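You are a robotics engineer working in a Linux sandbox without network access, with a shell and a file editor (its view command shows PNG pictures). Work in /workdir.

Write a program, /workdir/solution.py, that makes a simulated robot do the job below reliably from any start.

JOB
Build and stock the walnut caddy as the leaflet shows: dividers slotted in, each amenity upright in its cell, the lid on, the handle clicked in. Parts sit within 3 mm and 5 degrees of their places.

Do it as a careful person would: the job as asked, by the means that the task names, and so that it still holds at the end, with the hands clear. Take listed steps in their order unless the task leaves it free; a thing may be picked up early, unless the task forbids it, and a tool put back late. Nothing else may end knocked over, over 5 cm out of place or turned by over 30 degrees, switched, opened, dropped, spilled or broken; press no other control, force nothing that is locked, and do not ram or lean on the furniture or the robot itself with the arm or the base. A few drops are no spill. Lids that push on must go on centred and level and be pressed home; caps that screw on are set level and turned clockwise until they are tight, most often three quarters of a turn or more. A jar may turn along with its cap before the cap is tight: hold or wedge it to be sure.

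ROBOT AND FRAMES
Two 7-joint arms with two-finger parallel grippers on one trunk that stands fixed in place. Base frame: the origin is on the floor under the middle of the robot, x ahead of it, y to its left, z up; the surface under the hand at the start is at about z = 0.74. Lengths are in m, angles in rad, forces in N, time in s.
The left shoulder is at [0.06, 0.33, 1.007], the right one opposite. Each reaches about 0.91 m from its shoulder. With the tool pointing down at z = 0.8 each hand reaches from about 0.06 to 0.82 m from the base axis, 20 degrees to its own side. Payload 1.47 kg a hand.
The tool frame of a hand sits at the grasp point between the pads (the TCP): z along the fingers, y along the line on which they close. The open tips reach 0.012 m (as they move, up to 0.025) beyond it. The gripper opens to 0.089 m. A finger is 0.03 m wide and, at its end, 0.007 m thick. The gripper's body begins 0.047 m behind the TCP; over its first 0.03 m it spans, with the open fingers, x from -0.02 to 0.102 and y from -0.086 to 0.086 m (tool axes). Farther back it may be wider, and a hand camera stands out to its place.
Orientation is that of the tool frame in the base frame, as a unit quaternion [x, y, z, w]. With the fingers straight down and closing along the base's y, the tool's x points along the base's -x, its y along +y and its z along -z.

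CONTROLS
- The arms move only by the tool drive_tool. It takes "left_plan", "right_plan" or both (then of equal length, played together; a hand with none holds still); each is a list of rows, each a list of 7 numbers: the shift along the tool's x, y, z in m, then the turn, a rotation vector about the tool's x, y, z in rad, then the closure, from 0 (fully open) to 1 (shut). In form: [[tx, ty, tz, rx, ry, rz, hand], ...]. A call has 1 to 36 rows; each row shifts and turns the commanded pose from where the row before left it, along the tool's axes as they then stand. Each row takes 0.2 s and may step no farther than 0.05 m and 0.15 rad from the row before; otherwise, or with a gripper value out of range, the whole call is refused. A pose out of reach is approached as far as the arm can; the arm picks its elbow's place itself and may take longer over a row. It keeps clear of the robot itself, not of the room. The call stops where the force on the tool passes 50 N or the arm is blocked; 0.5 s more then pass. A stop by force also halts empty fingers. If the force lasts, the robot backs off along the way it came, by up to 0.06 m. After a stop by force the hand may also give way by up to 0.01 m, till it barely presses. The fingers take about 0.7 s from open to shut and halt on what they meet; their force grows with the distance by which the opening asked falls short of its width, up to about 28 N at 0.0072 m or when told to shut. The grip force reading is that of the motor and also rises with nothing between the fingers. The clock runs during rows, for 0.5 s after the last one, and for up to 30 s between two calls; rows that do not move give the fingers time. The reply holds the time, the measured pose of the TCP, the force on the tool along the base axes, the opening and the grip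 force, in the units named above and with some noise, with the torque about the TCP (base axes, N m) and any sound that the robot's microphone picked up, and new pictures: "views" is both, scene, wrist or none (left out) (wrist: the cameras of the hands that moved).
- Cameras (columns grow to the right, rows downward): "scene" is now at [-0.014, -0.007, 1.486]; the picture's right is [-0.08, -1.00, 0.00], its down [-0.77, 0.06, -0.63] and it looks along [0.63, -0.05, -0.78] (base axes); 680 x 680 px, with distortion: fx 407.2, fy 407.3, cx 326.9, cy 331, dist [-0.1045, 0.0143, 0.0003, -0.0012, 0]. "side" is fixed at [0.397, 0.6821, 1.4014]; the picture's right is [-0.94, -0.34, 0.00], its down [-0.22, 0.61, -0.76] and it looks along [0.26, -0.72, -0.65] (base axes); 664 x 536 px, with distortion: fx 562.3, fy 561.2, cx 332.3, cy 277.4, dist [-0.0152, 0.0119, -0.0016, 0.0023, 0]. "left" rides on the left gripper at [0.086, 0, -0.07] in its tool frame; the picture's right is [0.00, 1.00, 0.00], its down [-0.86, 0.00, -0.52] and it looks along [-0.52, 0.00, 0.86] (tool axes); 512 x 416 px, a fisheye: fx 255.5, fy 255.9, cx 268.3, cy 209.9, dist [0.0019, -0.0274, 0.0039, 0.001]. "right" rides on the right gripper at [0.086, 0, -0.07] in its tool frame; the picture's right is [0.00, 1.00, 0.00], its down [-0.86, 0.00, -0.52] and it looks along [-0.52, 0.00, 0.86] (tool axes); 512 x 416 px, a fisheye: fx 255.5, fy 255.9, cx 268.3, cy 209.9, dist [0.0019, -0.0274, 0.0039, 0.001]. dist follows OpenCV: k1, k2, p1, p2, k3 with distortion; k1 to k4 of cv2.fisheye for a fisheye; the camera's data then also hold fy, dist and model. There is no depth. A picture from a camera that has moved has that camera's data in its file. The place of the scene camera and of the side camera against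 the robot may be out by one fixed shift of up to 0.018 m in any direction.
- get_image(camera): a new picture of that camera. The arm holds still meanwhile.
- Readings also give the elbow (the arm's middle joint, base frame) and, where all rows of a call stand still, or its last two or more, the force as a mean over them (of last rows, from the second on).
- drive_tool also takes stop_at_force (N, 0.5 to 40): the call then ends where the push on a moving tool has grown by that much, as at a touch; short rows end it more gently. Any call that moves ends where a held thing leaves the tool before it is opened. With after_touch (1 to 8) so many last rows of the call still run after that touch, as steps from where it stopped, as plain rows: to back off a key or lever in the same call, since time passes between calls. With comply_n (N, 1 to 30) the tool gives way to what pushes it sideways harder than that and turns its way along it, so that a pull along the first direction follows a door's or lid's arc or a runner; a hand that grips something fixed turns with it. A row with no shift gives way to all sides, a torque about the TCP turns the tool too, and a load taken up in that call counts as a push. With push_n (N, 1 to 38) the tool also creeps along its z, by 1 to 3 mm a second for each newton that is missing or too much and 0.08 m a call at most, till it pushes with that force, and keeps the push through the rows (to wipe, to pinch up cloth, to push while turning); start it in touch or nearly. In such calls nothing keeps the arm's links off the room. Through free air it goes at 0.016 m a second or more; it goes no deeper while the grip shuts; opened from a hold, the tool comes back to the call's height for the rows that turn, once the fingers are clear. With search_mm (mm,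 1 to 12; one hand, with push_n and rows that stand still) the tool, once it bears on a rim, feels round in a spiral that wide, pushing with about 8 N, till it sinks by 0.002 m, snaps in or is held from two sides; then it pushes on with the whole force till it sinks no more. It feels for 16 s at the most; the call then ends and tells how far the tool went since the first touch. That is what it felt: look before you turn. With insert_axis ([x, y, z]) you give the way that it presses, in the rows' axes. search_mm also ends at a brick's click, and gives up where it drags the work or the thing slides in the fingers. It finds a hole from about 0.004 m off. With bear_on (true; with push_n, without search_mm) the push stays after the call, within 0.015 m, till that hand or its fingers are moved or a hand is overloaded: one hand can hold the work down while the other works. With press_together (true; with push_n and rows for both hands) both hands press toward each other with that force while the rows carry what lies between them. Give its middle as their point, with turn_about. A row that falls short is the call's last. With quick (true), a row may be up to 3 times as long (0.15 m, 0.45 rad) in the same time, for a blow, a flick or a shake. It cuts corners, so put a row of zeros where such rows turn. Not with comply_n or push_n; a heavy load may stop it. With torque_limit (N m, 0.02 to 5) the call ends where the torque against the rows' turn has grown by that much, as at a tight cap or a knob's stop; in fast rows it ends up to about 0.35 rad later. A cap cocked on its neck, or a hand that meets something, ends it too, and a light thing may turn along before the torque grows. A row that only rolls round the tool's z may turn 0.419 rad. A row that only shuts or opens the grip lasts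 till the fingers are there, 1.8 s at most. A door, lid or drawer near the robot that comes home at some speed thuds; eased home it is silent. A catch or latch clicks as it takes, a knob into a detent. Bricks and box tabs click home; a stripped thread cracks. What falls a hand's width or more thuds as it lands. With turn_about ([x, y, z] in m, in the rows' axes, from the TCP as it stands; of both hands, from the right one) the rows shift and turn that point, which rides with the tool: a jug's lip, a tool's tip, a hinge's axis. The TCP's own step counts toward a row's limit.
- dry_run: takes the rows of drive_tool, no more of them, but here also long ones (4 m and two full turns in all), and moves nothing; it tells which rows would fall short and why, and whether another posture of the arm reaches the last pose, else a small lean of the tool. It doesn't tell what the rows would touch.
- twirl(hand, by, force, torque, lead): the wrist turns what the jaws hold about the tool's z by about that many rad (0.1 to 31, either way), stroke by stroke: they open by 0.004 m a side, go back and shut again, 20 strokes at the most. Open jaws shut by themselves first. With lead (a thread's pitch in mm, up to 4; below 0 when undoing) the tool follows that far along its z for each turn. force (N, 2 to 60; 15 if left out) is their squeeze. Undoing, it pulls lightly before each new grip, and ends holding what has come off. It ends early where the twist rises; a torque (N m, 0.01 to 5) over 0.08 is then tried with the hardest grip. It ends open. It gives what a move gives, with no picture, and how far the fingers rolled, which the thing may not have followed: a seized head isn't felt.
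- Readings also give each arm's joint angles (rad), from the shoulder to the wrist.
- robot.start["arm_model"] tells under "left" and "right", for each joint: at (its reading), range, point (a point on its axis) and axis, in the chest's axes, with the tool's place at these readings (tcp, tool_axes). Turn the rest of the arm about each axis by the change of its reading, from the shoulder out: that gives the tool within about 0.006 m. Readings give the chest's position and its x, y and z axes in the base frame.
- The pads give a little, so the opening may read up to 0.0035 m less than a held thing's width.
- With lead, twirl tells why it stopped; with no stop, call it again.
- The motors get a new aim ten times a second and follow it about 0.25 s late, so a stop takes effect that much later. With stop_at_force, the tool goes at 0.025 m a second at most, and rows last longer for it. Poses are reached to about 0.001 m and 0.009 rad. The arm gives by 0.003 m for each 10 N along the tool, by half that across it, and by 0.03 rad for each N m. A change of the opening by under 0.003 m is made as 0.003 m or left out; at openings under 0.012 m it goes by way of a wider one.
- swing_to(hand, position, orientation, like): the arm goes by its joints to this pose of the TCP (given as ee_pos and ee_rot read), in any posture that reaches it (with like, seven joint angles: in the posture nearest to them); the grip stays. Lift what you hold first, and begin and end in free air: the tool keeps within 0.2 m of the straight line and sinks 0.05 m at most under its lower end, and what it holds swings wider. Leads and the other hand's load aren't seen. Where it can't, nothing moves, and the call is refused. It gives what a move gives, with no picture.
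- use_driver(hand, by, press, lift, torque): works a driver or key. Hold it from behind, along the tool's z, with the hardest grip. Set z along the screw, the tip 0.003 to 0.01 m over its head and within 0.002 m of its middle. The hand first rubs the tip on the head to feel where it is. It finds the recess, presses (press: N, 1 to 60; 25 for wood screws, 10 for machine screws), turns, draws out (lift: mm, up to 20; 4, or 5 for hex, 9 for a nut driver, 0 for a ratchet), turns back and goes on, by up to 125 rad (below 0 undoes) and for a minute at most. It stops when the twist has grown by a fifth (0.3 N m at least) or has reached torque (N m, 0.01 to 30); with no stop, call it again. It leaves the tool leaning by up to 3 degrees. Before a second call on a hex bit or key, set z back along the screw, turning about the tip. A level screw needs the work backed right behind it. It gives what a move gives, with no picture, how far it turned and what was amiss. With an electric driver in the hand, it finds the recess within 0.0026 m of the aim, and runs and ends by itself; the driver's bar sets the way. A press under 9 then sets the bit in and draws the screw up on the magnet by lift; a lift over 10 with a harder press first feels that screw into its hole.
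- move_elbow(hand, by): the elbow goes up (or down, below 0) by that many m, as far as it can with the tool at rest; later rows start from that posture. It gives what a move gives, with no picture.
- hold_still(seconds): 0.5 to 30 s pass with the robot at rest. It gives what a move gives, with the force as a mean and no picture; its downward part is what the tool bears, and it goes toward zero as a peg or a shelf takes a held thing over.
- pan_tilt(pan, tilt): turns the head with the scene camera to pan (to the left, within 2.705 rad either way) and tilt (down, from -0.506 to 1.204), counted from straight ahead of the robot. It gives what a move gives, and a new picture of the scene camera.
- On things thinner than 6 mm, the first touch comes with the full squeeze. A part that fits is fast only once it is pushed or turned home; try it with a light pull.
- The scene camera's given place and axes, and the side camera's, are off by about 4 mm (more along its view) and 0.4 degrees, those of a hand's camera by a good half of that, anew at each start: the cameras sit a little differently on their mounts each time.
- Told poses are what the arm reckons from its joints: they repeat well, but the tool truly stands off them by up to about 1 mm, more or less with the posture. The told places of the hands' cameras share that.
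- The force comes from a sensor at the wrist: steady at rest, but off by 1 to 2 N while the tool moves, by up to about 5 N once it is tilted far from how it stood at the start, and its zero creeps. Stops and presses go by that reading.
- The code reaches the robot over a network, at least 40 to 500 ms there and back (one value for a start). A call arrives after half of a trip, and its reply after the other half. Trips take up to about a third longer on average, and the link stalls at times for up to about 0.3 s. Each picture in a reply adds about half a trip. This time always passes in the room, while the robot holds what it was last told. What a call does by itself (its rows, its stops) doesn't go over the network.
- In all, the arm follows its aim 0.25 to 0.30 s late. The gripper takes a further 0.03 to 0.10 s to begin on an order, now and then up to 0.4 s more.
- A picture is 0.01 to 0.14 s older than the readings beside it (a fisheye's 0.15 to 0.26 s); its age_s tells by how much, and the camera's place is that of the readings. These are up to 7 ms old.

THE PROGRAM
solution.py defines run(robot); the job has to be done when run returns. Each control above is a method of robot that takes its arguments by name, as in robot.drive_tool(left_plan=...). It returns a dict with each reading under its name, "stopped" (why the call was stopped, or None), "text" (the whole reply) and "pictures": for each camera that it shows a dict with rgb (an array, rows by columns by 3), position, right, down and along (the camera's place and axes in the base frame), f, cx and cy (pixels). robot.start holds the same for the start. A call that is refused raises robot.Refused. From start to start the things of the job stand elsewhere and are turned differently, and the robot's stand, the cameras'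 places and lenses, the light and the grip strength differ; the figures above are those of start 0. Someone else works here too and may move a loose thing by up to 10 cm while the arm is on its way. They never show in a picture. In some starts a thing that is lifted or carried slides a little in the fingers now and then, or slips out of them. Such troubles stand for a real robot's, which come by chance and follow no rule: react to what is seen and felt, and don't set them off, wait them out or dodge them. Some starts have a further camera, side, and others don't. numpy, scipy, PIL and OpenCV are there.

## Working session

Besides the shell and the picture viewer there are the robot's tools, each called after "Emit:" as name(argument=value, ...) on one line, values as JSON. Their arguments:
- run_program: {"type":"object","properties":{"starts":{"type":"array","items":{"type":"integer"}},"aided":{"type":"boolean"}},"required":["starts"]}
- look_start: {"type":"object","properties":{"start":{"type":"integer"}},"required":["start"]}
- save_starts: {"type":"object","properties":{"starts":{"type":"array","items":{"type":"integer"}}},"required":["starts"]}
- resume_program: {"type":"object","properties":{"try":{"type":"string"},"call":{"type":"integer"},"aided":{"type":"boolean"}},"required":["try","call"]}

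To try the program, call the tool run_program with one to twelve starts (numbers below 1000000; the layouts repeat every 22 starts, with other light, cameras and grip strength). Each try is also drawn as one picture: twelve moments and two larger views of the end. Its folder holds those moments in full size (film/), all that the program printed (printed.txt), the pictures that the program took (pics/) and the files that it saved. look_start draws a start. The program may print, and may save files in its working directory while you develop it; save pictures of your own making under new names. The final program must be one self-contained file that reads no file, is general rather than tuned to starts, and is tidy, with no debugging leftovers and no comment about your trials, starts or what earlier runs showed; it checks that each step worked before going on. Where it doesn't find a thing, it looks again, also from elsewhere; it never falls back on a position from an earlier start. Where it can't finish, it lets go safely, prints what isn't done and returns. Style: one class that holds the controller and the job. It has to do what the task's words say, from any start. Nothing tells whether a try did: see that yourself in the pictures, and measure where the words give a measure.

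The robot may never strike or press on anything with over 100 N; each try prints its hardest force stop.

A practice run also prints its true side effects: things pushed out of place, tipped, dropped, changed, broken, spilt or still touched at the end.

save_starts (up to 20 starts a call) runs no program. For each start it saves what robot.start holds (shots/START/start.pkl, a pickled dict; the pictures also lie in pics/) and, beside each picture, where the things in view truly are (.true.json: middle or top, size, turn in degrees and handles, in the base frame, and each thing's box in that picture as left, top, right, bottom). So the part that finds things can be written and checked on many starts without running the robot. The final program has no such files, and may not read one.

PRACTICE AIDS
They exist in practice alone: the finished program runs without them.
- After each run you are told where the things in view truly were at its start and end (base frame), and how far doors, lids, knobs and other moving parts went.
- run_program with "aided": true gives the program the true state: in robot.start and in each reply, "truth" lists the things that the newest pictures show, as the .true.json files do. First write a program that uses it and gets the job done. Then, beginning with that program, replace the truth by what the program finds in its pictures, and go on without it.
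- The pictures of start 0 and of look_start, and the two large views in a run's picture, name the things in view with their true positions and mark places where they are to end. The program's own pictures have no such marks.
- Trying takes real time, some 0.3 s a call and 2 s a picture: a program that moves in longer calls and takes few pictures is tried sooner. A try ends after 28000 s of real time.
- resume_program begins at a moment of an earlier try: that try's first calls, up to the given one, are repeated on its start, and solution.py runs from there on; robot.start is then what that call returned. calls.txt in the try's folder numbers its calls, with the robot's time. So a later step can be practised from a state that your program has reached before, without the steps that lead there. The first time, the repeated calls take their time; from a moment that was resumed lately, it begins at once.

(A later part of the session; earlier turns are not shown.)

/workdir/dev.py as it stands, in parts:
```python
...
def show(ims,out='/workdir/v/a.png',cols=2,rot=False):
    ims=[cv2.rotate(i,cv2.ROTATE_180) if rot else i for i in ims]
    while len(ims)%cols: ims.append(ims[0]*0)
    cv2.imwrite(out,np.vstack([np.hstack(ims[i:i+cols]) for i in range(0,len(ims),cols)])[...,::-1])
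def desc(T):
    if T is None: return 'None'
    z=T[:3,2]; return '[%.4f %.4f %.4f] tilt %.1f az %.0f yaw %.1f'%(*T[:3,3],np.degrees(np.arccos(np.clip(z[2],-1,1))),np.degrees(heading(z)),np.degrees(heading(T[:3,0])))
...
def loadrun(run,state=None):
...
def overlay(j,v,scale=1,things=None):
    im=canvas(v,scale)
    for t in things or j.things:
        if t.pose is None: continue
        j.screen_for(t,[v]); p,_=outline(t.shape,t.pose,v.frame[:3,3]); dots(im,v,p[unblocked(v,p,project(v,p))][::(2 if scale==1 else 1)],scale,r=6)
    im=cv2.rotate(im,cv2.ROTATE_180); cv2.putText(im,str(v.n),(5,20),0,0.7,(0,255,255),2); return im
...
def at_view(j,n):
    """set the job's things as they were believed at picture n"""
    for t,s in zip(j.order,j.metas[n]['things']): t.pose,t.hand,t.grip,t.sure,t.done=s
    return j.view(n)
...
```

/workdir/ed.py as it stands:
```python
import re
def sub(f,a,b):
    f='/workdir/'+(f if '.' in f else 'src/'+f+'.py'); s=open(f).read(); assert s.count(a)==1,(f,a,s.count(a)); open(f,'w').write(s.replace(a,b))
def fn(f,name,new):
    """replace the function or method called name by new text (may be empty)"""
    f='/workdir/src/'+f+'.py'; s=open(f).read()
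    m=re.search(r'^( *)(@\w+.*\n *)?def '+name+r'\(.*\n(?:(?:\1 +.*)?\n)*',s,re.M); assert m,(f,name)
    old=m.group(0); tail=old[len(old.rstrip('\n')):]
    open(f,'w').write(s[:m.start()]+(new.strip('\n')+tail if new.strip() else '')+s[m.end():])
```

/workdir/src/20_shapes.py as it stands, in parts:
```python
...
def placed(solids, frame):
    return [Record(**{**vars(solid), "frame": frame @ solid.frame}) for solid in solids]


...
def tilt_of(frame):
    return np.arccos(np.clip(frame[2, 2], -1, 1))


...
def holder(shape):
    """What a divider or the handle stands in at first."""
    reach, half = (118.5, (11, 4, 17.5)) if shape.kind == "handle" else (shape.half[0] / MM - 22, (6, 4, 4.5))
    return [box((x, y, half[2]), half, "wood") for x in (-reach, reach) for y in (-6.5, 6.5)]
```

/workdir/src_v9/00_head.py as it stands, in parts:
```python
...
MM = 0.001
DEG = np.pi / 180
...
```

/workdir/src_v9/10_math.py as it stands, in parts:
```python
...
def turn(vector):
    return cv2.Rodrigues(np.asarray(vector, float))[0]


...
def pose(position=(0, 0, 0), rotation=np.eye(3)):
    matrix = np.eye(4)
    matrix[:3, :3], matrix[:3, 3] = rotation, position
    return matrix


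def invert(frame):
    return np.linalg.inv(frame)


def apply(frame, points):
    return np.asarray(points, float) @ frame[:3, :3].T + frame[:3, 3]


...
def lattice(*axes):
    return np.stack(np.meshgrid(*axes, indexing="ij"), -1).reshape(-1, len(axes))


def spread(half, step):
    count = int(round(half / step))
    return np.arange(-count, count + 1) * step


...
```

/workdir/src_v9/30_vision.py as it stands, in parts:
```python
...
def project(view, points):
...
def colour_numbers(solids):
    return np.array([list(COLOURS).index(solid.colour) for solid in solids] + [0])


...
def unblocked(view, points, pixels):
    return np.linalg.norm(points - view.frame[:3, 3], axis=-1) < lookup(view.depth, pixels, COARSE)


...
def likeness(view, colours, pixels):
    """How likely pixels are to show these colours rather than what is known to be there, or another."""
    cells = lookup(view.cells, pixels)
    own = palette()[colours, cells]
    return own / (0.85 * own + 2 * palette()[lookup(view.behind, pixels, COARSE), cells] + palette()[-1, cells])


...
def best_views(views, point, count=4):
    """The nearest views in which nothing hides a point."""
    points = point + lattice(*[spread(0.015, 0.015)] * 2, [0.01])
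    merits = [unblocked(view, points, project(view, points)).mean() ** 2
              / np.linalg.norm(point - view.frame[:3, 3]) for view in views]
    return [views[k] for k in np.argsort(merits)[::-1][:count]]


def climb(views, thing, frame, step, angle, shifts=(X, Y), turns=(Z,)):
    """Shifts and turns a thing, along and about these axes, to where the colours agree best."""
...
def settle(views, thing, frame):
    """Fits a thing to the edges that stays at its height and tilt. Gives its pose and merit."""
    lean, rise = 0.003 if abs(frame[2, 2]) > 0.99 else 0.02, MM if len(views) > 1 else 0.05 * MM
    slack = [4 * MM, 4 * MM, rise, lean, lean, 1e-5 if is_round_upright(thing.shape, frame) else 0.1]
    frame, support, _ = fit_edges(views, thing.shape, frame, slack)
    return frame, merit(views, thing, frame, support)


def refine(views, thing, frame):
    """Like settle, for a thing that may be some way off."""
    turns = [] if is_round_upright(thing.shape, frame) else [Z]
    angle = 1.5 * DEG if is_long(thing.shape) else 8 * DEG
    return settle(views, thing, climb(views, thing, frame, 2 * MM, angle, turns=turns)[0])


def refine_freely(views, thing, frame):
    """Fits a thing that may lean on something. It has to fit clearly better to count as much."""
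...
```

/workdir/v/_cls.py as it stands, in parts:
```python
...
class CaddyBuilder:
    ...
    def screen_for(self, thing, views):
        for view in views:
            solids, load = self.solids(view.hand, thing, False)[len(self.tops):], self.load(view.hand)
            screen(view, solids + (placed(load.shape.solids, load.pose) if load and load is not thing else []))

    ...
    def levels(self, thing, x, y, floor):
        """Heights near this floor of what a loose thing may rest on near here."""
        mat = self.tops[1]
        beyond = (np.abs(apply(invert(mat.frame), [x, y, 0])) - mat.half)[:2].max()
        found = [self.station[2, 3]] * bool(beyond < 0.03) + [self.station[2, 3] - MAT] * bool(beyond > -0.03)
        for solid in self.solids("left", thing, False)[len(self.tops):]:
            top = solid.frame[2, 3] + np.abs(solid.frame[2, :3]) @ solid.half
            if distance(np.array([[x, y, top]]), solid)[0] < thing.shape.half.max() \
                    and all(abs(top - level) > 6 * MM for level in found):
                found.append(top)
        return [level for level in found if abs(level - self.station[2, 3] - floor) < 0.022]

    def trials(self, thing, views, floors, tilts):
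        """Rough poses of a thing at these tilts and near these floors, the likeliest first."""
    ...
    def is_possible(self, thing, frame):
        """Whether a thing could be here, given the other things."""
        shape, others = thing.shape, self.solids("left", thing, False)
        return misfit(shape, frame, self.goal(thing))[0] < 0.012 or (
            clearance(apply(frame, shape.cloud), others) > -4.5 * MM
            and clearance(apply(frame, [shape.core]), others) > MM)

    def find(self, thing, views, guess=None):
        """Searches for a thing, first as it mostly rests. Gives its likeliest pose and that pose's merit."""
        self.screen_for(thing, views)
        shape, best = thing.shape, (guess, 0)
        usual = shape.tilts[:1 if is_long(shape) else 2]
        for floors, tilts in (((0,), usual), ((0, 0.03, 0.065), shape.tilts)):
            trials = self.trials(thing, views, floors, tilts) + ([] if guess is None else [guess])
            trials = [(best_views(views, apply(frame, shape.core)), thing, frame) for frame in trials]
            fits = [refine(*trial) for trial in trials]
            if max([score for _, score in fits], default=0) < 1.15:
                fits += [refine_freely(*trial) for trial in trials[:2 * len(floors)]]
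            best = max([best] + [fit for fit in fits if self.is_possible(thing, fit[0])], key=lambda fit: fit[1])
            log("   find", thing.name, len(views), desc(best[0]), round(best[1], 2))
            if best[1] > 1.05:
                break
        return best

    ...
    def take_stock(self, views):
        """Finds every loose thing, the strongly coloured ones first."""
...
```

```bash
cd /workdir && grep -v "^  #\|   tray" runs/033_start152/log.txt | sed -n '1,/mark stock/p' | cut -c1-190 | head -40; for s in 142 143 144 145 146 147 148 149 150 151 153; do echo -n "$s: "; sed -n '1,/mark stock/p' runs/033_start$s/log.txt | grep "find .* divider\|find handle" | awk '{printf "%s%s ", substr($2,1,1), $NF}'; echo; done; cat src/30_vision.py
```

```text
calibrate left 11 [0.5584 0.0048 0.7519] tilt 0.0 az 118 yaw -0.0 [np.float64(0.92)]
calibrate right 11 [0.5581 0.0047 0.7518] tilt 0.0 az 108 yaw -0.0 [np.float64(0.92)]
leaflet [ 0.2467 -0.0023 -0.012 ] [0.8048 0.0023 0.7398] tilt 0.0 az 65 yaw -0.6 0.7088021178027796
tray [0.5581 0.0047 0.7518] tilt 0.0 az 108 yaw -0.0 {'left': array([-0.0009,  0.0005, -0.0037, -0.0052, -0.0029, -0.0021]), 'right': array([ 0.0003, -0.0028, -0.004 , -0.0026, -0.0021,  0.0
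   find long divider 22 [0.6802 -0.0155 0.7524] tilt 0.1 az -113 yaw 90.0 1.16
   find long divider 22 [0.6311 0.2052 0.7519] tilt 0.0 az -48 yaw 0.0 1.11
   find short divider 22 [0.7182 0.0111 0.7521] tilt 0.0 az 47 yaw 89.8 1.15
   find short divider 22 [0.6053 0.2501 0.7522] tilt 0.1 az -154 yaw -0.1 1.08
   find short divider 22 [0.6051 0.2950 0.7520] tilt 0.1 az 86 yaw -0.1 1.15
   find handle 22 [0.7557 0.1849 0.7521] tilt 0.1 az -79 yaw 90.0 1.0
   find handle 22 [0.7557 0.1849 0.7521] tilt 0.1 az -79 yaw 90.0 1.0
   find mouth rinse 22 [0.7344 -0.1668 0.7526] tilt 0.1 az 118 yaw 0.0 0.66
   find mouth rinse 22 [0.7344 -0.1668 0.7526] tilt 0.1 az 118 yaw 0.0 0.66
   find hair balm 22 [0.7344 -0.1668 0.7527] tilt 0.1 az 119 yaw 0.0 1.18
   find bath foam 22 [0.6495 -0.3701 0.7464] tilt 11.0 az 101 yaw -4.0 0.59
   find bath foam 22 [0.6495 -0.3701 0.7464] tilt 11.0 az 101 yaw -4.0 0.59
   find sewing kit 22 [0.5694 -0.3224 0.7514] tilt 0.1 az 144 yaw 83.1 1.17
   find cotton buds 22 [0.5691 -0.2507 0.7519] tilt 0.1 az 105 yaw 92.9 1.26
   find shaving foam 22 [0.6508 -0.1795 0.7514] tilt 0.1 az 126 yaw 8.5 1.33
   find face scrub 22 [0.4931 -0.4160 0.7596] tilt 88.4 az 90 yaw -88.3 1.15
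   find body butter 22 [0.3918 -0.3008 0.7395] tilt 0.1 az 68 yaw -0.0 1.28
   find lid 22 [0.4638 0.2035 0.7623] tilt 55.3 az -67 yaw -67.5 0.92
   find lid 22 [0.4638 0.2035 0.7623] tilt 55.3 az -67 yaw -67.5 0.92
   find hand cream 22 [0.7022 -0.2638 0.7526] tilt 0.1 az 132 yaw 0.0 1.07
   find shoe sponge 22 [0.6235 -0.2638 0.7517] tilt 0.1 az 110 yaw 96.0 0.92
   find shoe sponge 22 [0.6235 -0.2638 0.7517] tilt 0.1 az 110 yaw 96.0 0.92
   find cream jar 22 [0.4234 -0.1788 0.7390] tilt 0.0 az -27 yaw 0.0 1.15
   find foot soak 22 [0.5693 -0.1795 0.7510] tilt 0.2 az 96 yaw 0.0 1.2
== mark stock call 55 t96 cpu 126
142: l1.27 l1.2 s1.24 s1.02 s1.02 s1.14 h0.98 h0.98 
143: l1.26 l1.32 s1.23 s1.1 s1.23 h1.05 h1.05 
144: l1.21 l1.23 s1.26 s1.1 s1.12 h1.0 h1.0 
145: l1.25 l1.2 s1.26 s1.08 s1.13 h1.02 h1.02 
146: l1.27 l1.27 s1.19 s1.04 s1.04 s1.1 h0.99 h0.99 
147: l1.24 l1.18 s1.25 s1.01 s1.01 s1.19 h0.93 h0.93 
148: l1.2 l1.13 s1.23 s1.07 s1.11 h1.0 h1.0 
149: l1.24 l1.19 s1.22 s1.03 s1.03 s1.07 h0.98 h0.98 
150: l1.26 l1.18 s1.21 s1.05 s1.12 h0.96 h0.96 
151: l1.16 l1.16 s1.24 s0.95 s0.95 s1.05 s1.05 h1.0 h1.0 
153: l1.17 l1.16 s1.26 s1.04 s1.04 s1.17 h1.05 


# ---------------------------------------------------------------- pictures

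COARSE = 3
TONE_GRID = (np.sinh(np.linspace(-3, 3, 71)) / 9, np.sinh(np.linspace(-3.4, 2.6, 71)) / 9,
             np.linspace(-2.2, 0.8, 21))


@lru_cache(maxsize=None)
def pixel_rays(lens, height, width):
    """Rays of every third pixel in the camera's axes, and which of them the lens shows."""
    fx, fy, cx, cy, *bend = lens
    pixels = lattice(np.arange(1.0, height + 1, COARSE), np.arange(1.0, width + 1, COARSE))
    flat = (pixels[:, ::-1] - [cx, cy]) / [fx, fy]
    angles = np.linspace(0, 1.4, 200)
    radius = np.linalg.norm(flat, axis=1)
    angle = np.interp(radius, angles * np.polyval([*bend[::-1], 1], angles ** 2), angles)
    rays = np.column_stack([unit(flat) * np.sin(angle)[:, None], np.cos(angle)])
    shown = (radius < 1.03) & (pixels > 4).all(1) & (pixels < [height - 5, width - 5]).all(1)
    return rays, shown, (-(-height // COARSE), -(-width // COARSE))


def make_view(hand, picture, tool_pose, gap):
    axes = np.column_stack([picture["right"], picture["down"], picture["along"]])
    told = pose(picture["position"], Rotation.from_matrix(axes).as_matrix())
    lens = (picture["f"], picture["fy"], picture["cx"], picture["cy"], *picture["dist"])
    image = cv2.GaussianBlur(np.asarray(picture["rgb"], np.float32), (0, 0), 0.6)
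    return Record(hand=hand, image=image, lens=lens, told=told, frame=told, tool=tool_pose, gap=gap)


def set_mount(views, mount):
    """Corrects the told places of a hand camera by its error on the hand: a shift and a turn."""
    for view in views:
        view.frame = view.told @ pose(mount[:3], turn(mount[3:]))


def project(view, points):
    fx, fy, cx, cy, *bend = view.lens
    local = (points - view.frame[:3, 3]) @ view.frame[:3, :3]
    radius = np.hypot(local[..., 0], local[..., 1]) + 1e-9
    angle = np.arctan2(radius, local[..., 2]).clip(max=1.6)
    scale = angle * np.polyval([*bend[::-1], 1], angle ** 2) / radius
    return local[..., :2] * scale[..., None] * [fx, fy] + [cx, cy]


def lookup(image, pixels, scale=1):
    cells = (pixels + 0.5) / scale
    return image[cells[..., 1].clip(0, image.shape[0] - 1).astype(int),
                 cells[..., 0].clip(0, image.shape[1] - 1).astype(int)]


def sample(image, pixels):
    pixels = pixels.astype(np.float32)
    return cv2.remap(image, pixels[..., 0], pixels[..., 1], cv2.INTER_LINEAR,
                     borderMode=cv2.BORDER_REPLICATE)


def colour_numbers(solids):
    return np.array([list(COLOURS).index(solid.colour) for solid in solids] + [0])


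def screen(view, solids):
    """Notes in the view how far its rays run till they meet the gripper or these solids, and what colour."""
    rays, shown, shape = pixel_rays(view.lens, *view.image.shape[:2])
    eye, rays = view.frame[:3, 3], rays @ view.frame[:3, :3].T
    parts = gripper(round(view.gap / MM)).solids
    own = cast(eye, rays, placed(parts[:1] + parts[5:], view.tool), 1.2 * MM)[0]
    depth, which = cast(eye, rays, solids)
    depth = np.where(shown, np.minimum(own, depth + 4 * MM), 0)
    view.depth = ndimage.minimum_filter(depth.reshape(shape), 3)
    view.behind = colour_numbers(solids)[which].reshape(shape)


def unblocked(view, points, pixels):
    return np.linalg.norm(points - view.frame[:3, 3], axis=-1) < lookup(view.depth, pixels, COARSE)


def tones(image):
    """Red and blue against green, and brightness, all as logarithms."""
    logs = np.log(image + 4)
    return np.stack([logs[..., 0] - logs[..., 1], logs[..., 2] - logs[..., 1], logs.mean(-1)], -1)


def table_tone(views, height):
    """The table's colour in this camera: the commonest tint where the table should show."""
    points = lattice(np.arange(0.22, 0.8, 0.01), spread(0.6, 0.01), [height])
    found = []
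    for view in views:
        screen(view, [])
        pixels = project(view, points)
        found.append(lookup(cv2.blur(view.image, (5, 5)), pixels)[unblocked(view, points, pixels)])
    found = np.vstack(found)
    tints = tones(found)[:, :2]
    same = np.linalg.norm(tints[::len(tints) // 200 + 1, None] - tints, axis=2) < 0.025
    return np.median(found[same[same.sum(1).argmax()]], axis=0)


def balanced(view, table):
    image = cv2.GaussianBlur(view.image, (0, 0), 0.7) * np.float32(120 / table)
    return tones(image) - np.float32([0, 0, np.log(124)])


@lru_cache(maxsize=None)
def palette():
    """How often each colour shows as each cell of a grid of tones; the last row stands for anything else."""
    cells = 100 * lattice(*TONE_GRID)
    density = np.zeros((len(COLOURS), len(cells)))
    for row, clusters in zip(density, COLOURS.values()):
        for share, *middle, a, b, c, ab, ac, bc in clusters:
            scatter = np.array([[1, ab, ac], [ab, 1, bc], [ac, bc, 1]]) * np.outer([a, b, c], [a, b, c])
            scatter += np.diag([1.0, 1.0, 100.0])
            square = ((cells - middle) @ np.linalg.inv(scatter) * (cells - middle)).sum(1)
            row += share * (1 + square / 5) ** -4 / np.sqrt(np.linalg.det(scatter))
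    return np.float32(np.vstack([density, 0.15 * density.sum(0) + 1e-7]))


def likeness(view, colours, pixels):
    """How likely pixels are to show these colours rather than what is known to be there, or another."""
    cells = lookup(view.cells, pixels)
    own = palette()[colours, cells]
    return own / (0.85 * own + 2 * palette()[lookup(view.behind, pixels, COARSE), cells] + palette()[-1, cells])


def classify(view, table):
    tone = balanced(view, table)
    view.cells = np.ravel_multi_index(
        [np.searchsorted((axis[1:] + axis[:-1]) / 2, tone[..., k]) for k, axis in enumerate(TONE_GRID)],
        [len(axis) for axis in TONE_GRID])


# ---------------------------------------------------------------- finding shapes by colour

def silhouette(shape, frame, eye, count):
    """Points on the side of a shape that faces an eye and points just beside it, with their solids."""
    local = apply(invert(frame), eye)
    ahead = unit(shape.middle - local)
    across = unit(np.cross(ahead, X if abs(ahead[0]) < 0.8 else Y))
    basis = np.array([across, np.cross(ahead, across)])
    rays = shape.cloud - local
    span = np.linalg.norm(shape.middle - local)
    flat = rays @ basis.T * (span / np.maximum(rays @ ahead, 0.3 * span))[:, None]
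    low, high = flat.min(0) - 8 * MM, flat.max(0) + 8 * MM
    step = max(1.5 * MM, (high - low).max() / 90)
    grid = [np.arange(a, b, step) for a, b in zip(low, high)]
    rays = unit(lattice(*grid) @ basis + span * ahead)
    depth, which = cast(local, rays, shape.solids)
    empty = (which < 0).reshape(len(grid[0]), -1)
    apart, nearest = ndimage.distance_transform_edt(empty, return_indices=True)
    nearest, apart = np.ravel_multi_index(nearest, empty.shape).ravel(), apart.ravel() * step
    points = apply(frame, local + rays * depth[nearest, None].clip(max=9))
    groups = []
    for group in (apart == 0, (apart > 1.4 * MM) & (apart < 4.6 * MM + step)):
        group = np.random.default_rng(0).permutation(np.flatnonzero(group))[:count]
        groups.append((points[group], which[nearest[group]]))
    return groups


def agreement(views, thing, frame, offsets, count=120):
    """How well the colours in the views agree with a thing at this pose plus each offset."""
    colours = colour_numbers(thing.shape.solids)
    total, weight = np.zeros(len(offsets)), np.full(len(offsets), 0.25)
    centres = apply(frame, thing.shape.middle) + offsets
    for view in views:
        if (lookup(view.depth, project(view, centres), COARSE) == 0).all():
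            continue
        means, shares = [], []
        for points, which in silhouette(thing.shape, frame, view.frame[:3, 3], count):
            points = points + offsets[:, None]
            pixels = project(view, points)
            seen = unblocked(view, points, pixels)
            means.append((likeness(view, colours[which], pixels) * seen).sum(1) / (seen.sum(1) + 2))
            shares.append(seen.sum(1) / max(1, len(which)))
        total += shares[0] * (means[0] - 0.8 * means[1])
        weight += shares[0]
    return total / weight


def likely_spots(views, thing, half, centre):
    """Where a level slice round a centre has a patch of the thing's colours: (x, y, yaw), the likeliest first."""
    step = 3 * MM
    xs, ys = centre[0] + spread(0.33, step), centre[1] + spread(0.6, step)
    points = lattice(xs, ys, centre[2:])
    colours = dict.fromkeys(colour_numbers(thing.shape.solids)[:-1])
    total, weight = 0, 0.5
    for view in views:
        pixels = project(view, points)
        seen = unblocked(view, points, pixels)
        value = sum(share * likeness(view, colour, pixels) for share, colour in zip((1, 0.6), colours))
        total, weight = total + seen * value, weight + seen
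    layer = np.float32(total / weight).reshape(len(xs), len(ys))
    yaws = [0.0] if half[0] < 0.05 else spread(np.pi / 2, 3 * DEG)[1:]
    axis = spread(np.hypot(*half) + 0.015, step)
    scores = []
    for yaw in yaws:
        over = np.abs(lattice(axis, axis) @ turn(Z * yaw)[:2, :2]) - half
        over = over.max(1) if len(yaws) > 1 else np.linalg.norm(over + half, axis=1) - half[0]
        inside, beside = over < 0, (over > 4 * MM) & (over < 0.014)
        kernel = inside / inside.sum() - 0.8 * beside / beside.sum()
        scores.append(cv2.filter2D(layer, -1, np.float32(kernel).reshape(len(axis), -1)))
    best = np.max(scores, 0)
    rows, columns = np.nonzero((best == ndimage.maximum_filter(best, 11)) & (best > 0.05))
    order = np.argsort(-best[rows, columns])[:5]
    return [(xs[i], ys[j], yaws[np.argmax([s[i, j] for s in scores])])
            for i, j in zip(rows[order], columns[order])]


def best_views(views, point, count=4):
    """The nearest views in which nothing hides a point."""
    points = point + lattice(*[spread(0.015, 0.015)] * 2, [0.01])
    merits = [unblocked(view, points, project(view, points)).mean() ** 2
              / np.linalg.norm(point - view.frame[:3, 3]) for view in views]
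    return [views[k] for k in np.argsort(merits)[::-1][:count]]


def climb(views, thing, frame, step, angle, shifts=(X, Y), turns=(Z,)):
    """Shifts and turns a thing, along and about these axes, to where the colours agree best."""
    for _ in range(12):
        offsets = lattice(*[spread(2 * step, step)] * len(shifts)) @ shifts
        centre = apply(frame, thing.shape.middle)
        trials = [frame] + [turned(frame, axis * a, centre) for axis in turns for a in (-angle, angle)]
        scores = np.array([agreement(views, thing, trial, offsets, 150) for trial in trials])
        trial, offset = np.unravel_index(scores.argmax(), scores.shape)
        frame = shifted(trials[trial], offsets[offset])
        if scores.max() < scores[0].max() + 0.01:
            step, angle = step / 2, angle / 2
        if step < 0.6 * MM:
            break
    return frame, scores.max()


# ---------------------------------------------------------------- fitting shapes to edges

def outline(shape, frame, eye):
    """The edges and side lines of a shape that an eye sees: points and directions."""
    local = apply(invert(frame), eye)
    edges = [shape.edges]
    for solid in shape.solids:
        if solid.round and solid.half[2] > 3.6 * MM:
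            radius, half = solid.half[0] / MM, solid.half[2] / MM - 1
            seen = apply(invert(solid.frame), local) / MM
            opening = np.arccos(min(1.0, radius / np.hypot(seen[0], seen[1])))
            for angle in heading(seen) + np.array([-opening, opening]):
                x, y = radius * np.cos(angle), radius * np.sin(angle)
                side = line((x, y, -half), (x, y, half))
                edges.append(np.hstack([apply(solid.frame, side[:, :3]), side[:, 3:] @ solid.frame[:3, :3].T]))
    edges = np.vstack(edges)
    rays = edges[:, :3] - local
    edges = edges[cast(local, unit(rays), shape.solids, -1.1 * MM)[0] > np.linalg.norm(rays, axis=1)]
    return apply(frame, edges[:, :3]), edges[:, 3:] @ frame[:3, :3].T


def edge_offsets(view, pixels, normals, reach):
    """Offset along each normal to the likeliest edge within reach, and whether there is one."""
    steps = np.arange(-reach - 1.5, reach + 1.6, 0.5)
    tangents = normals[:, ::-1] * [1, -1]
    track = pixels[:, None] + steps[:, None] * normals[:, None]
    profile = sum(sample(view.image, track + k * tangents[:, None]) for k in (-1.2, 0, 1.2)) / 3
    slope = np.linalg.norm(profile[:, 2:] - profile[:, :-2], axis=2)
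    peak = (slope[:, 1:-1] >= slope[:, :-2]) & (slope[:, 1:-1] > slope[:, 2:]) & (slope[:, 1:-1] > 3)
    merit = peak * np.sqrt(slope[:, 1:-1]) * np.exp(-0.5 * (steps[2:-2] / reach) ** 2)
    best, rows = merit.argmax(1), np.arange(len(pixels))
    before, at, after = (slope[rows, best + k] for k in range(3))
    offsets = steps[best + 2] + 0.25 * (before - after) / np.minimum(before - 2 * at + after, -1e-6)
    return offsets, merit.max(1) > 0


def edge_evidence(view, shape, frame, reach):
    """Outline points, how their pixels move across the edge with them, and how far they should."""
    points, directions = outline(shape, frame, view.frame[:3, 3])
    pixels = project(view, points)
    keep = unblocked(view, points, pixels)
    points, directions, pixels = points[keep], directions[keep], pixels[keep]
    if not len(points):
        return points, points, np.zeros(0), np.zeros(0, bool)
    rates = (project(view, points[:, None] + 1e-5 * np.eye(3)) - pixels[:, None]) / 1e-5
    normals = unit(np.einsum("ni,nij->nj", directions, rates))[:, ::-1] * [1, -1]
    return (points, np.einsum("nij,nj->ni", rates, normals), *edge_offsets(view, pixels, normals, reach))


def fit_edges(views, shape, frame, slack, axes=np.eye(3), reaches=(4, 3, 2, 1.5), mount=None):
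    """Moves a shape onto the edges in the views.

    slack holds how far it may shift along and turn about the axes. With mount, the camera's error
    on its hand is fitted too. Gives the pose, the share of the outline that lies on edges, and
    that error.
    """
    mount_slack = [4 * MM] * 3 + [0.008] * 3 if mount is not None else [1e-7] * 6
    wobble = [0.3 * MM if len(views) > 1 else 1e-7] * (3 * len(views))
    prior = np.diag(np.array([*slack, *mount_slack, *wobble]) ** -2.0)
    state, start, centre = np.zeros(len(prior)), frame, apply(frame, shape.middle)
    if mount is not None:
        state[6:12] = mount
    for reach in reaches:
        rows, wanted, count = [], [], 0
        for k, view in enumerate(views):
            own = slice(12 + 3 * k, 15 + 3 * k)
            points, rates, offsets, found = edge_evidence(view, shape, shifted(frame, state[own]), reach)
            row = np.zeros((len(points), len(state)))
            row[:, :3], row[:, 3:6] = rates @ axes, np.cross(points - centre, rates) @ axes
            row[:, 6:9] = -rates @ view.frame[:3, :3]
            row[:, 9:12] = -np.cross(points - view.frame[:3, 3], rates) @ view.frame[:3, :3]
            row[:, own] = rates
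            rows.append(row[found])
            wanted.append(offsets[found])
            count += len(points)
        rows, wanted, step = np.vstack(rows), np.concatenate(wanted), 0 * state
        for _ in range(8):
            weights = 1 / (1 + ((rows @ step - wanted) / max(0.35, 0.2 * reach)) ** 2)
            step = np.linalg.solve(rows.T @ (rows * weights[:, None]) + prior,
                                   rows.T @ (weights * wanted) - prior @ state)
        state = state + step
        frame = shifted(turned(start, axes @ state[3:6], centre), axes @ state[:3])
        if mount is not None:
            set_mount(views, state[6:12])
    support = (np.abs(rows @ step - wanted) < 0.8).sum() / (count + 20)
    return frame, support, state[6:12]


def merit(views, thing, frame, support):
    """How well the pictures bear out a pose: about 1.2 when they do, under 0.6 when they don't."""
    return agreement(views, thing, frame, np.zeros((1, 3)), 400)[0] + 0.6 * support


def is_round_upright(shape, frame):
    return shape.symmetry > 4 and abs(frame[2, 2]) > 0.99


def settle(views, thing, frame):
    """Fits a thing to the edges that stays at its height and tilt. Gives its pose and merit."""
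    lean, rise = 0.003 if abs(frame[2, 2]) > 0.99 else 0.02, MM if len(views) > 1 else 0.05 * MM
    slack = [4 * MM, 4 * MM, rise, lean, lean, 1e-5 if is_round_upright(thing.shape, frame) else 0.1]
    frame, support, _ = fit_edges(views, thing.shape, frame, slack)
    return frame, merit(views, thing, frame, support)


def refine(views, thing, frame):
    """Like settle, for a thing that may be some way off."""
    turns = [] if is_round_upright(thing.shape, frame) else [Z]
    angle = 1.5 * DEG if is_long(thing.shape) else 8 * DEG
    return settle(views, thing, climb(views, thing, frame, 2 * MM, angle, turns=turns)[0])


def refine_freely(views, thing, frame):
    """Fits a thing that may lean on something. It has to fit clearly better to count as much."""
    half = thing.shape.half
    angles = np.minimum(0.25, 9 * MM / np.sqrt(half @ half - half ** 2))
    frame, _ = climb(views, thing, frame, 3 * MM, 1.0, np.eye(3), frame[:3, :3].T * angles[:, None])
    frame, support, _ = fit_edges(views, thing.shape, frame, [3 * MM] * 3 + [0.1] * 3)
    return frame, merit(views, thing, frame, support) - 0.08


def contrast(views, shape, frame):
    """How clearly a shape's marks show at a pose: over 1 if they are there, None if they are out of sight.

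    The jar's mark is the shade just inside its rim.
    """
    points, found = apply(frame, shape.marks.points), []
    for view in views:
        rays, pixels = view.frame[:3, 3] - points, project(view, points)
        facing = (unit(rays) @ frame[:3, :3] * shape.marks.normals).sum(1) > 0.65
        seen = facing & unblocked(view, points, pixels) & (np.linalg.norm(rays, axis=1) < 0.26)
        if seen.sum() > max(0.9 * facing.sum(), 0.4 * len(points)):
            logs = np.log(view.image.mean(2) + 4)
            shade = lookup(cv2.GaussianBlur(logs, (0, 0), 2.5) - cv2.GaussianBlur(logs, (0, 0), 1.0), pixels[seen])
            found.append(np.median(shade if shape.kind == "jar" else np.abs(shade)))
    return np.median(found) / shape.marks.level if found else None


def right_way_up(views, shape, frame):
    """This pose or the upended one, as the marks tell; None if they are out of sight in both."""
    own, other = (contrast(views, shape, trial) for trial in (frame, upended(shape, frame)))
    log("   marks", own, other)
    if own is None and other is None:
        return None
    return upended(shape, frame) if (other or 1) > 1.12 * (own or 1) else frame
```

View /workdir/v/a.png

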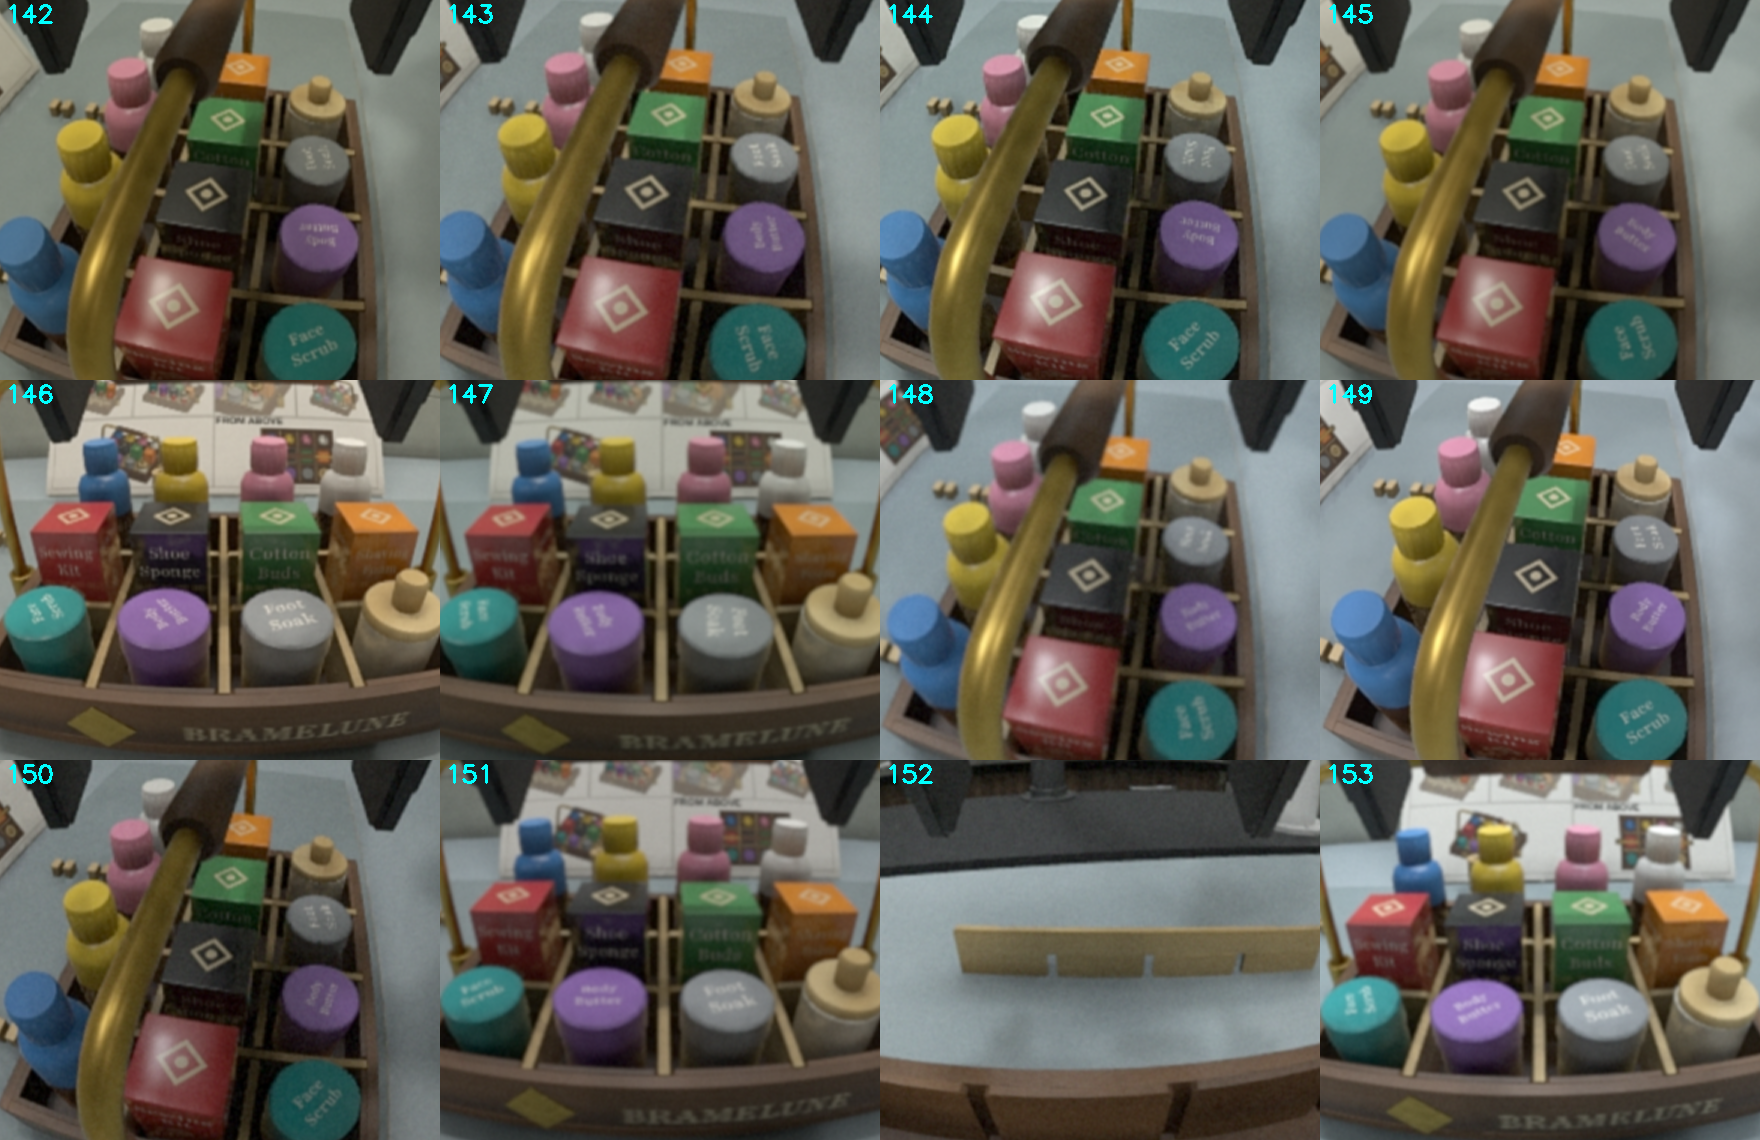

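```bash
cd /workdir && cat > t6.py <<'E'
from dev import *
def ends(views, thing, frame):
    half=thing.shape.half[0]
    zones=np.array([apply(frame,lattice(side*(half+way*np.arange(4,21,4)*MM),[0],np.array([12,17,22,27])*MM)) for side in (-1,1) for way in (-1,1)])
    total=weight=0
    for view in views:
        pixels=project(view,zones); seen=unblocked(view,zones,pixels)
        total=total+(seen*likeness(view,colour_numbers(thing.shape.solids)[0],pixels)).mean(1); weight=weight+seen.mean(1)
    return total/(weight+1e-6),weight
for run in sys.argv[1:]:
    j=loadrun(run)
    stock=min(int(os.path.basename(f)[6:9]) for f in glob.glob(f'runs/{run}/state_*.pkl'))
    views=[j.view(n) for n in sorted(j.metas) if n<=stock]; views=[v for v in views if v]
    for t in j.steps: t.pose=None; t.sure=False; t.hand=None
    j.tray.pose=j.station; j.fixtures=j.fixtures[:2]
    L,S=j.dividers[0],j.dividers[2]
    true=[(L,j.station@pose((x,-0.02,0),turn(Z*np.pi/2))) for x in (0.122,0.160)]+[(S,j.station@pose((0.047,y,0))) for y in (0.2,0.245,0.29)]
    j.screen_for(L,views)
    good=[];bad=[]
    for t,f in true:
        m,w=ends(views,t,f); good.append(min(m[0]-m[1],m[2]-m[3]))
        o=S if t is L else L
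        for d in (-26,0,26):
            m,w=ends(views,o,f@pose(X*d*MM)); bad.append(min(m[0]-m[1],m[2]-m[3]))
    print(run,len(views),'good',np.round(good,2),'bad',np.round(np.reshape(bad,(5,3)).max(1),2),flush=True)
E
ls runs/033_start152/pics | wc -l; ls runs/033_start152/pics | head -8; python t6.py 033_start152 033_start142 033_start143 033_start144 033_start146 033_start147 033_start149 033_start151 033_start153
```

```text
662
000_left.json
000_left.png
000_right.json
000_right.png
000_scene.json
000_scene.png
000_side.json
000_side.png
033_start152 22 good [0.93 0.94 0.97 0.97 0.97] bad [-0.02 -0.01  0.    0.    0.  ]
033_start142 22 good [0.96 0.96 0.97 0.96 0.94] bad [-0.01  0.    0.    0.    0.  ]
033_start143 22 good [0.96 0.95 0.95 0.96 0.97] bad [ 0.  0.  0. -0. -0.]
033_start144 22 good [0.95 0.97 0.97 0.96 0.95] bad [-0.01  0.    0.    0.   -0.  ]
033_start146 22 good [0.95 0.97 0.93 0.98 0.97] bad [-0.    0.    0.    0.01 -0.  ]
033_start147 22 good [0.97 0.84 0.95 0.94 0.97] bad [-0.   -0.01  0.    0.01 -0.  ]
033_start149 22 good [0.97 0.97 0.97 0.96 0.95] bad [-0.  0.  0.  0.  0.]
033_start151 22 good [0.95 0.95 0.94 0.93 0.96] bad [ 0.01  0.02  0.    0.   -0.  ]
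033_start153 22 good [0.92 0.94 0.96 0.94 0.98] bad [-0.    0.01  0.    0.   -0.  ]
```

```bash
cd /workdir && python - <<'E'
from ed import *
sub('30_vision','''def is_round_upright(shape, frame):''','''def wrong_length(views, thing, frame):
    """How clearly, from 0 to 1, the views show that a divider stops short of an end or runs on past it."""
    if thing.shape.kind != "divider":
        return 0.0
    sides, ways = lattice((-1, 1), (-1, 1)).T[..., None]
    spans = sides * (thing.shape.half[0] + ways * np.arange(4, 21, 4) * MM)
    zones = np.array([apply(frame, lattice(span, [0], 0.018 + spread(6 * MM, 6 * MM))) for span in spans])
    against, weight = 0, 0.5
    for view in views:
        pixels = project(view, zones)
        seen = unblocked(view, zones, pixels)
        wooden = likeness(view, colour_numbers(thing.shape.solids)[0], pixels)
        against, weight = against + (seen & ((wooden - 0.35) * ways > 0.25)).mean(1), weight + seen.mean(1)
    return np.max(against / weight) ** 2


def is_round_upright(shape, frame):''')
sub('55_look','''            best = max([best] + [fit for fit in fits if self.is_possible(thing, fit[0])], key=lambda fit: fit[1])
''','''            fits = [(frame, score - 0.7 * wrong_length(views, thing, frame)) for frame, score in fits
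                    if self.is_possible(thing, frame)]
            best = max([best, *fits], key=lambda fit: fit[1])
''')
E
cat > t6.py <<'E'
from dev import *
for run in sys.argv[1:]:
    j=loadrun(run); ns=sorted(j.metas); out=[]
    for a,b in zip(range(len(ns)),range(1,len(ns))):
        for k,t in enumerate(j.order):
            s0,s1=j.metas[ns[a]]['things'][k],j.metas[ns[b]]['things'][k]
            if t.shape.kind=='divider' and s0[0] is not None and not s0[3] and s1[3]:
                at_view(j,ns[b]); views=[j.view(n) for n in ns[a-2:a+1]]; views=[v for v in views if v]
                j.screen_for(t,views)
                out.append('%.2f/%.2f/%.2f(t%.0f)'%(*[wrong_length(views,t,t.pose@pose(X*d*MM)) for d in (0,26,-26)],tilt_of(t.pose)/DEG))
    print(run,' '.join(out),flush=True)
E
python t6.py 031_start141 031_start124 031_start138 031_start130 033_start145 033_start147 033_start148 033_start152
cat > t7.py <<'E'
from dev import *
import dev
for run in sys.argv[1:]:
    j=loadrun(run)
    stock=min(int(os.path.basename(f)[6:9]) for f in glob.glob(f'runs/{run}/state_*.pkl'))
    views=[j.view(n) for n in sorted(j.metas) if n<=stock]; views=[v for v in views if v]
    for t in j.steps: t.pose=None; t.sure=False; t.hand=None
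    j.tray.pose=j.station; j.fixtures=j.fixtures[:2]
    j.steps=j.dividers; print(run); j.take_stock(views)
E
python t7.py 033_start152 033_start151
```

```text
031_start141 0.17/0.73/0.70(t9) 0.00/0.73/0.73(t55) 0.00/0.73/0.73(t0)
031_start124 0.00/0.73/0.73(t90) 0.00/0.73/0.73(t7) 0.00/0.73/0.73(t0)
031_start138 0.00/0.70/0.48(t10) 0.00/0.73/0.73(t90) 0.00/0.73/0.73(t91) 0.05/0.55/0.73(t0) 0.00/0.64/0.73(t0) 0.00/0.70/0.73(t0)
031_start130 0.00/0.64/0.73(t0) 0.00/0.64/0.73(t0) 0.00/0.70/0.70(t0) 0.00/0.73/0.70(t0)
033_start145 0.00/0.70/0.55(t0) 0.00/0.73/0.70(t0) 0.03/0.72/0.52(t0)
033_start147 0.00/0.70/0.70(t0)
033_start148 
033_start152 0.55/0.73/0.70(t176) 0.33/0.33/0.30(t135) 0.10/0.67/0.64(t90) 0.73/0.73/0.73(t0) 0.70/0.73/0.73(t0) 0.73/0.73/0.73(t0) 0.73/0.73/0.73(t0) 0.73/0.73/0.73(t0) 0.70/0.73/0.73(t0) 0.73/0.73/0.73(t0) 0.73/0.73/0.73(t0) 0.73/0.73/0.73(t0) 0.73/0.73/0.73(t0) 0.67/0.73/0.73(t0) 0.73/0.73/0.73(t0) 0.73/0.73/0.73(t0) 0.73/0.73/0.73(t0) 0.73/0.73/0.73(t0) 0.73/0.73/0.73(t0) 0.73/0.73/0.73(t0) 0.73/0.73/0.73(t1) 0.73/0.73/0.73(t0) 0.73/0.73/0.73(t0) 0.70/0.73/0.73(t0)
033_start152
   find long divider 22 [0.6802 -0.0155 0.7524] tilt 0.1 az -113 yaw 90.0 1.16
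   find long divider 22 [0.7151 -0.0155 0.7530] tilt 5.2 az -2 yaw 90.2 1.1
   find short divider 22 [0.6052 0.2049 0.7522] tilt 0.1 az -113 yaw -0.1 1.26
   find short divider 22 [0.6053 0.2501 0.7522] tilt 0.1 az -152 yaw -0.1 1.08
   find short divider 22 [0.6051 0.2950 0.7520] tilt 0.1 az 86 yaw -0.1 1.15
033_start151
   find long divider 22 [0.6803 0.0847 0.7518] tilt 0.1 az -144 yaw 90.0 1.16
   find long divider 22 [0.7182 0.0848 0.7521] tilt 0.1 az -21 yaw 90.1 1.16
   find short divider 22 [0.6044 0.3052 0.7521] tilt 0.1 az -130 yaw -0.3 1.24
   find short divider 22 [0.6040 0.3944 0.7520] tilt 1.8 az -4 yaw 0.6 0.95
   find short divider 22 [0.6040 0.3944 0.7520] tilt 1.8 az -4 yaw 0.6 0.95
   find short divider 22 [0.6046 0.3496 0.7532] tilt 0.1 az -72 yaw -0.0 1.05
   find short divider 22 [0.6046 0.3496 0.7532] tilt 0.1 az -72 yaw -0.0 1.05
```

```bash
cd /workdir && cat > t8.py <<'E'
from dev import *
run='033_start152'
j=loadrun(run)
stock=min(int(os.path.basename(f)[6:9]) for f in glob.glob(f'runs/{run}/state_*.pkl'))
views=[j.view(n) for n in sorted(j.metas) if n<=stock]; views=[v for v in views if v]
for t in j.steps: t.pose=None; t.sure=False; t.hand=None
j.tray.pose=j.station; j.fixtures=j.fixtures[:2]
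a,t=j.dividers[:2]
a.pose,_=j.find(a,views); a.sure=True; j.fixtures+=placed(holder(a.shape),a.pose)
j.screen_for(t,views)
for f in j.trials(t,views,(0,),(0,))+[j.station@pose((0.160,-0.02,0),turn(Z*np.pi/2))]:
    near=best_views(views,apply(f,t.shape.core))
    c=climb(near,t,f,2*MM,1.5*DEG); r=refine(near,t,f); s=settle(near,t,f); fr=refine_freely(near,t,f)
    print([v.n for v in near],desc(f),'\n climb',desc(c[0]),round(c[1],2),'\n refine',desc(r[0]),round(r[1],2),'\n settle',desc(s[0]),round(s[1],2),'\n free',desc(fr[0]),round(fr[1],2))
t.pose=f
show([overlay(j,v,1,[t]) for v in near])
E
python t8.py
```

```text
   find long divider 22 [0.6802 -0.0155 0.7524] tilt 0.1 az -113 yaw 90.0 1.16
[55, 51, 39, 31] [0.7251 -0.0203 0.7418] tilt 0.0 az 0 yaw 90.0 
 climb [0.7251 -0.0223 0.7418] tilt 0.0 az 0 yaw 90.0 0.66 
 refine [0.7230 -0.0230 0.7433] tilt 0.0 az -69 yaw 90.1 1.03 
 settle [0.7231 -0.0184 0.7433] tilt 0.0 az 20 yaw 90.0 1.02 
 free [0.7151 -0.0155 0.7530] tilt 5.2 az -2 yaw 90.2 1.1
[53, 37, 29, 25] [0.6201 0.2067 0.7518] tilt 0.0 az 0 yaw 0.0 
 climb [0.6261 0.2067 0.7518] tilt 0.0 az 0 yaw 0.0 0.67 
 refine [0.6311 0.2052 0.7519] tilt 0.0 az -48 yaw 0.0 1.11 
 settle [0.6203 0.2056 0.7514] tilt 0.1 az -9 yaw 0.1 1.04 
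 free [0.6311 0.2052 0.7519] tilt 0.3 az -70 yaw 0.1 1.03
[18, 45, 20, 43] [0.5881 0.2957 0.7518] tilt 0.0 az 0 yaw 0.0 
 climb [0.5821 0.2957 0.7518] tilt 0.0 az 0 yaw 0.0 0.52 
 refine [0.5789 0.2951 0.7504] tilt 0.1 az 68 yaw -0.2 0.84 
 settle [0.5790 0.2951 0.7504] tilt 0.1 az 68 yaw -0.1 0.85 
 free [0.5783 0.2930 0.7514] tilt 4.2 az 89 yaw -0.1 0.79
[53, 37, 25, 29] [0.5731 0.2057 0.7518] tilt 0.0 az 0 yaw -3.0 
 climb [0.5811 0.2057 0.7518] tilt 0.0 az 0 yaw -0.0 0.53 
 refine [0.5808 0.2058 0.7513] tilt 0.1 az -13 yaw 0.1 0.95 
 settle [0.5779 0.2043 0.7528] tilt 0.1 az -134 yaw -0.2 0.94 
 free [0.5770 0.2000 0.7577] tilt 2.8 az -37 yaw 2.1 0.86
[55, 51, 39, 31] [0.7181 -0.0154 0.7518] tilt 0.0 az 108 yaw 90.0 
 climb [0.7191 -0.0134 0.7518] tilt 0.0 az 108 yaw 90.0 0.74 
 refine [0.7181 -0.0155 0.7524] tilt 0.0 az -43 yaw 90.0 1.18 
 settle [0.7180 -0.0155 0.7524] tilt 0.0 az -38 yaw 90.0 1.18 
 free [0.7151 -0.0154 0.7530] tilt 5.2 az -1 yaw 90.1 1.1
```

```bash
cd /workdir && python - <<'E'
from ed import *
sub('55_look','''                    and all(abs(top - level) > 6 * MM for level in found):''','''                    and top > min(found) and all(abs(top - level) > 6 * MM for level in found):''')
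E
cat > t7.py <<'E'
from dev import *
import dev
dev.log=lambda *a:None
for run in sys.argv[1:]:
    j=loadrun(run)
    stock=min(int(os.path.basename(f)[6:9]) for f in glob.glob(f'runs/{run}/state_*.pkl'))
    views=[j.view(n) for n in sorted(j.metas) if n<=stock]; views=[v for v in views if v]
    for t in j.steps: t.pose=None; t.sure=False; t.hand=None
    j.tray.pose=j.station; j.fixtures=j.fixtures[:2]
    j.steps=j.dividers+[j.handle]; j.take_stock(views)
    print(run,' '.join('%s t%.1f'%((apply(invert(j.station),t.pose[:3,3])/MM).round().astype(int),tilt_of(t.pose)/DEG)+'?'*(not t.sure) for t in j.steps),flush=True)
E
(timeout 560 python t7.py 033_start14[2-7] > v/o1.txt &) ; timeout 560 python t7.py 033_start152 033_start148 033_start149 033_start150 033_start151 033_start153; cat v/o1.txt
```

```text
033_start152 [122 -20   1] t0.1 [157 -20   1] t5.2 [ 47 200   0] t0.1 [ 47 245   0] t0.1 [ 47 290   0] t0.1 [198 180   0] t0.1
033_start148 [122 -21   1] t0.1 [160 -21   1] t0.1 [ 47 200   1] t0.1 [ 47 244   2] t0.0 [ 47 291   0] t3.8 [197 178   1] t0.1
033_start149 [122 -19   1] t0.0 [157 -15   6] t0.1 [ 46 201   0] t0.1 [ 47 246   1] t0.1 [ 46 293  -1] t4.2 [197 181   1] t0.2
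033_start150 [122 -20   0] t0.1 [157 -19   5] t0.2 [ 47 201   0] t0.1 [ 47 245   1] t0.1 [ 47 291  -1] t0.1 [197 180   1] t0.1
033_start151 [122 -21   0] t0.1 [160 -21   0] t0.1 [ 46 200   0] t0.1 [ 46 244   1] t0.1 [ 46 289   0] t1.8 [196 179   0] t0.1
033_start153 [122 -21   0] t0.1 [159 -21   0] t0.1 [ 47 199   0] t0.1 [ 47 244   0] t0.0 [ 47 289   0] t0.0 [197 179   0] t0.1Traceback (most recent call last):
  File "/workdir/t7.py", line 5, in <module>
    j=loadrun(run)
  File "/workdir/dev.py", line 49, in loadrun
    M=pickle.load(open(f'/workdir/runs/{run}/metas.pkl','rb'))
                  ~~~~^^^^^^^^^^^^^^^^^^^^^^^^^^^^^^^^^^^^^^^
FileNotFoundError: [Errno 2] No such file or directory: '/workdir/runs/033_start14[2-7]/metas.pkl'
```

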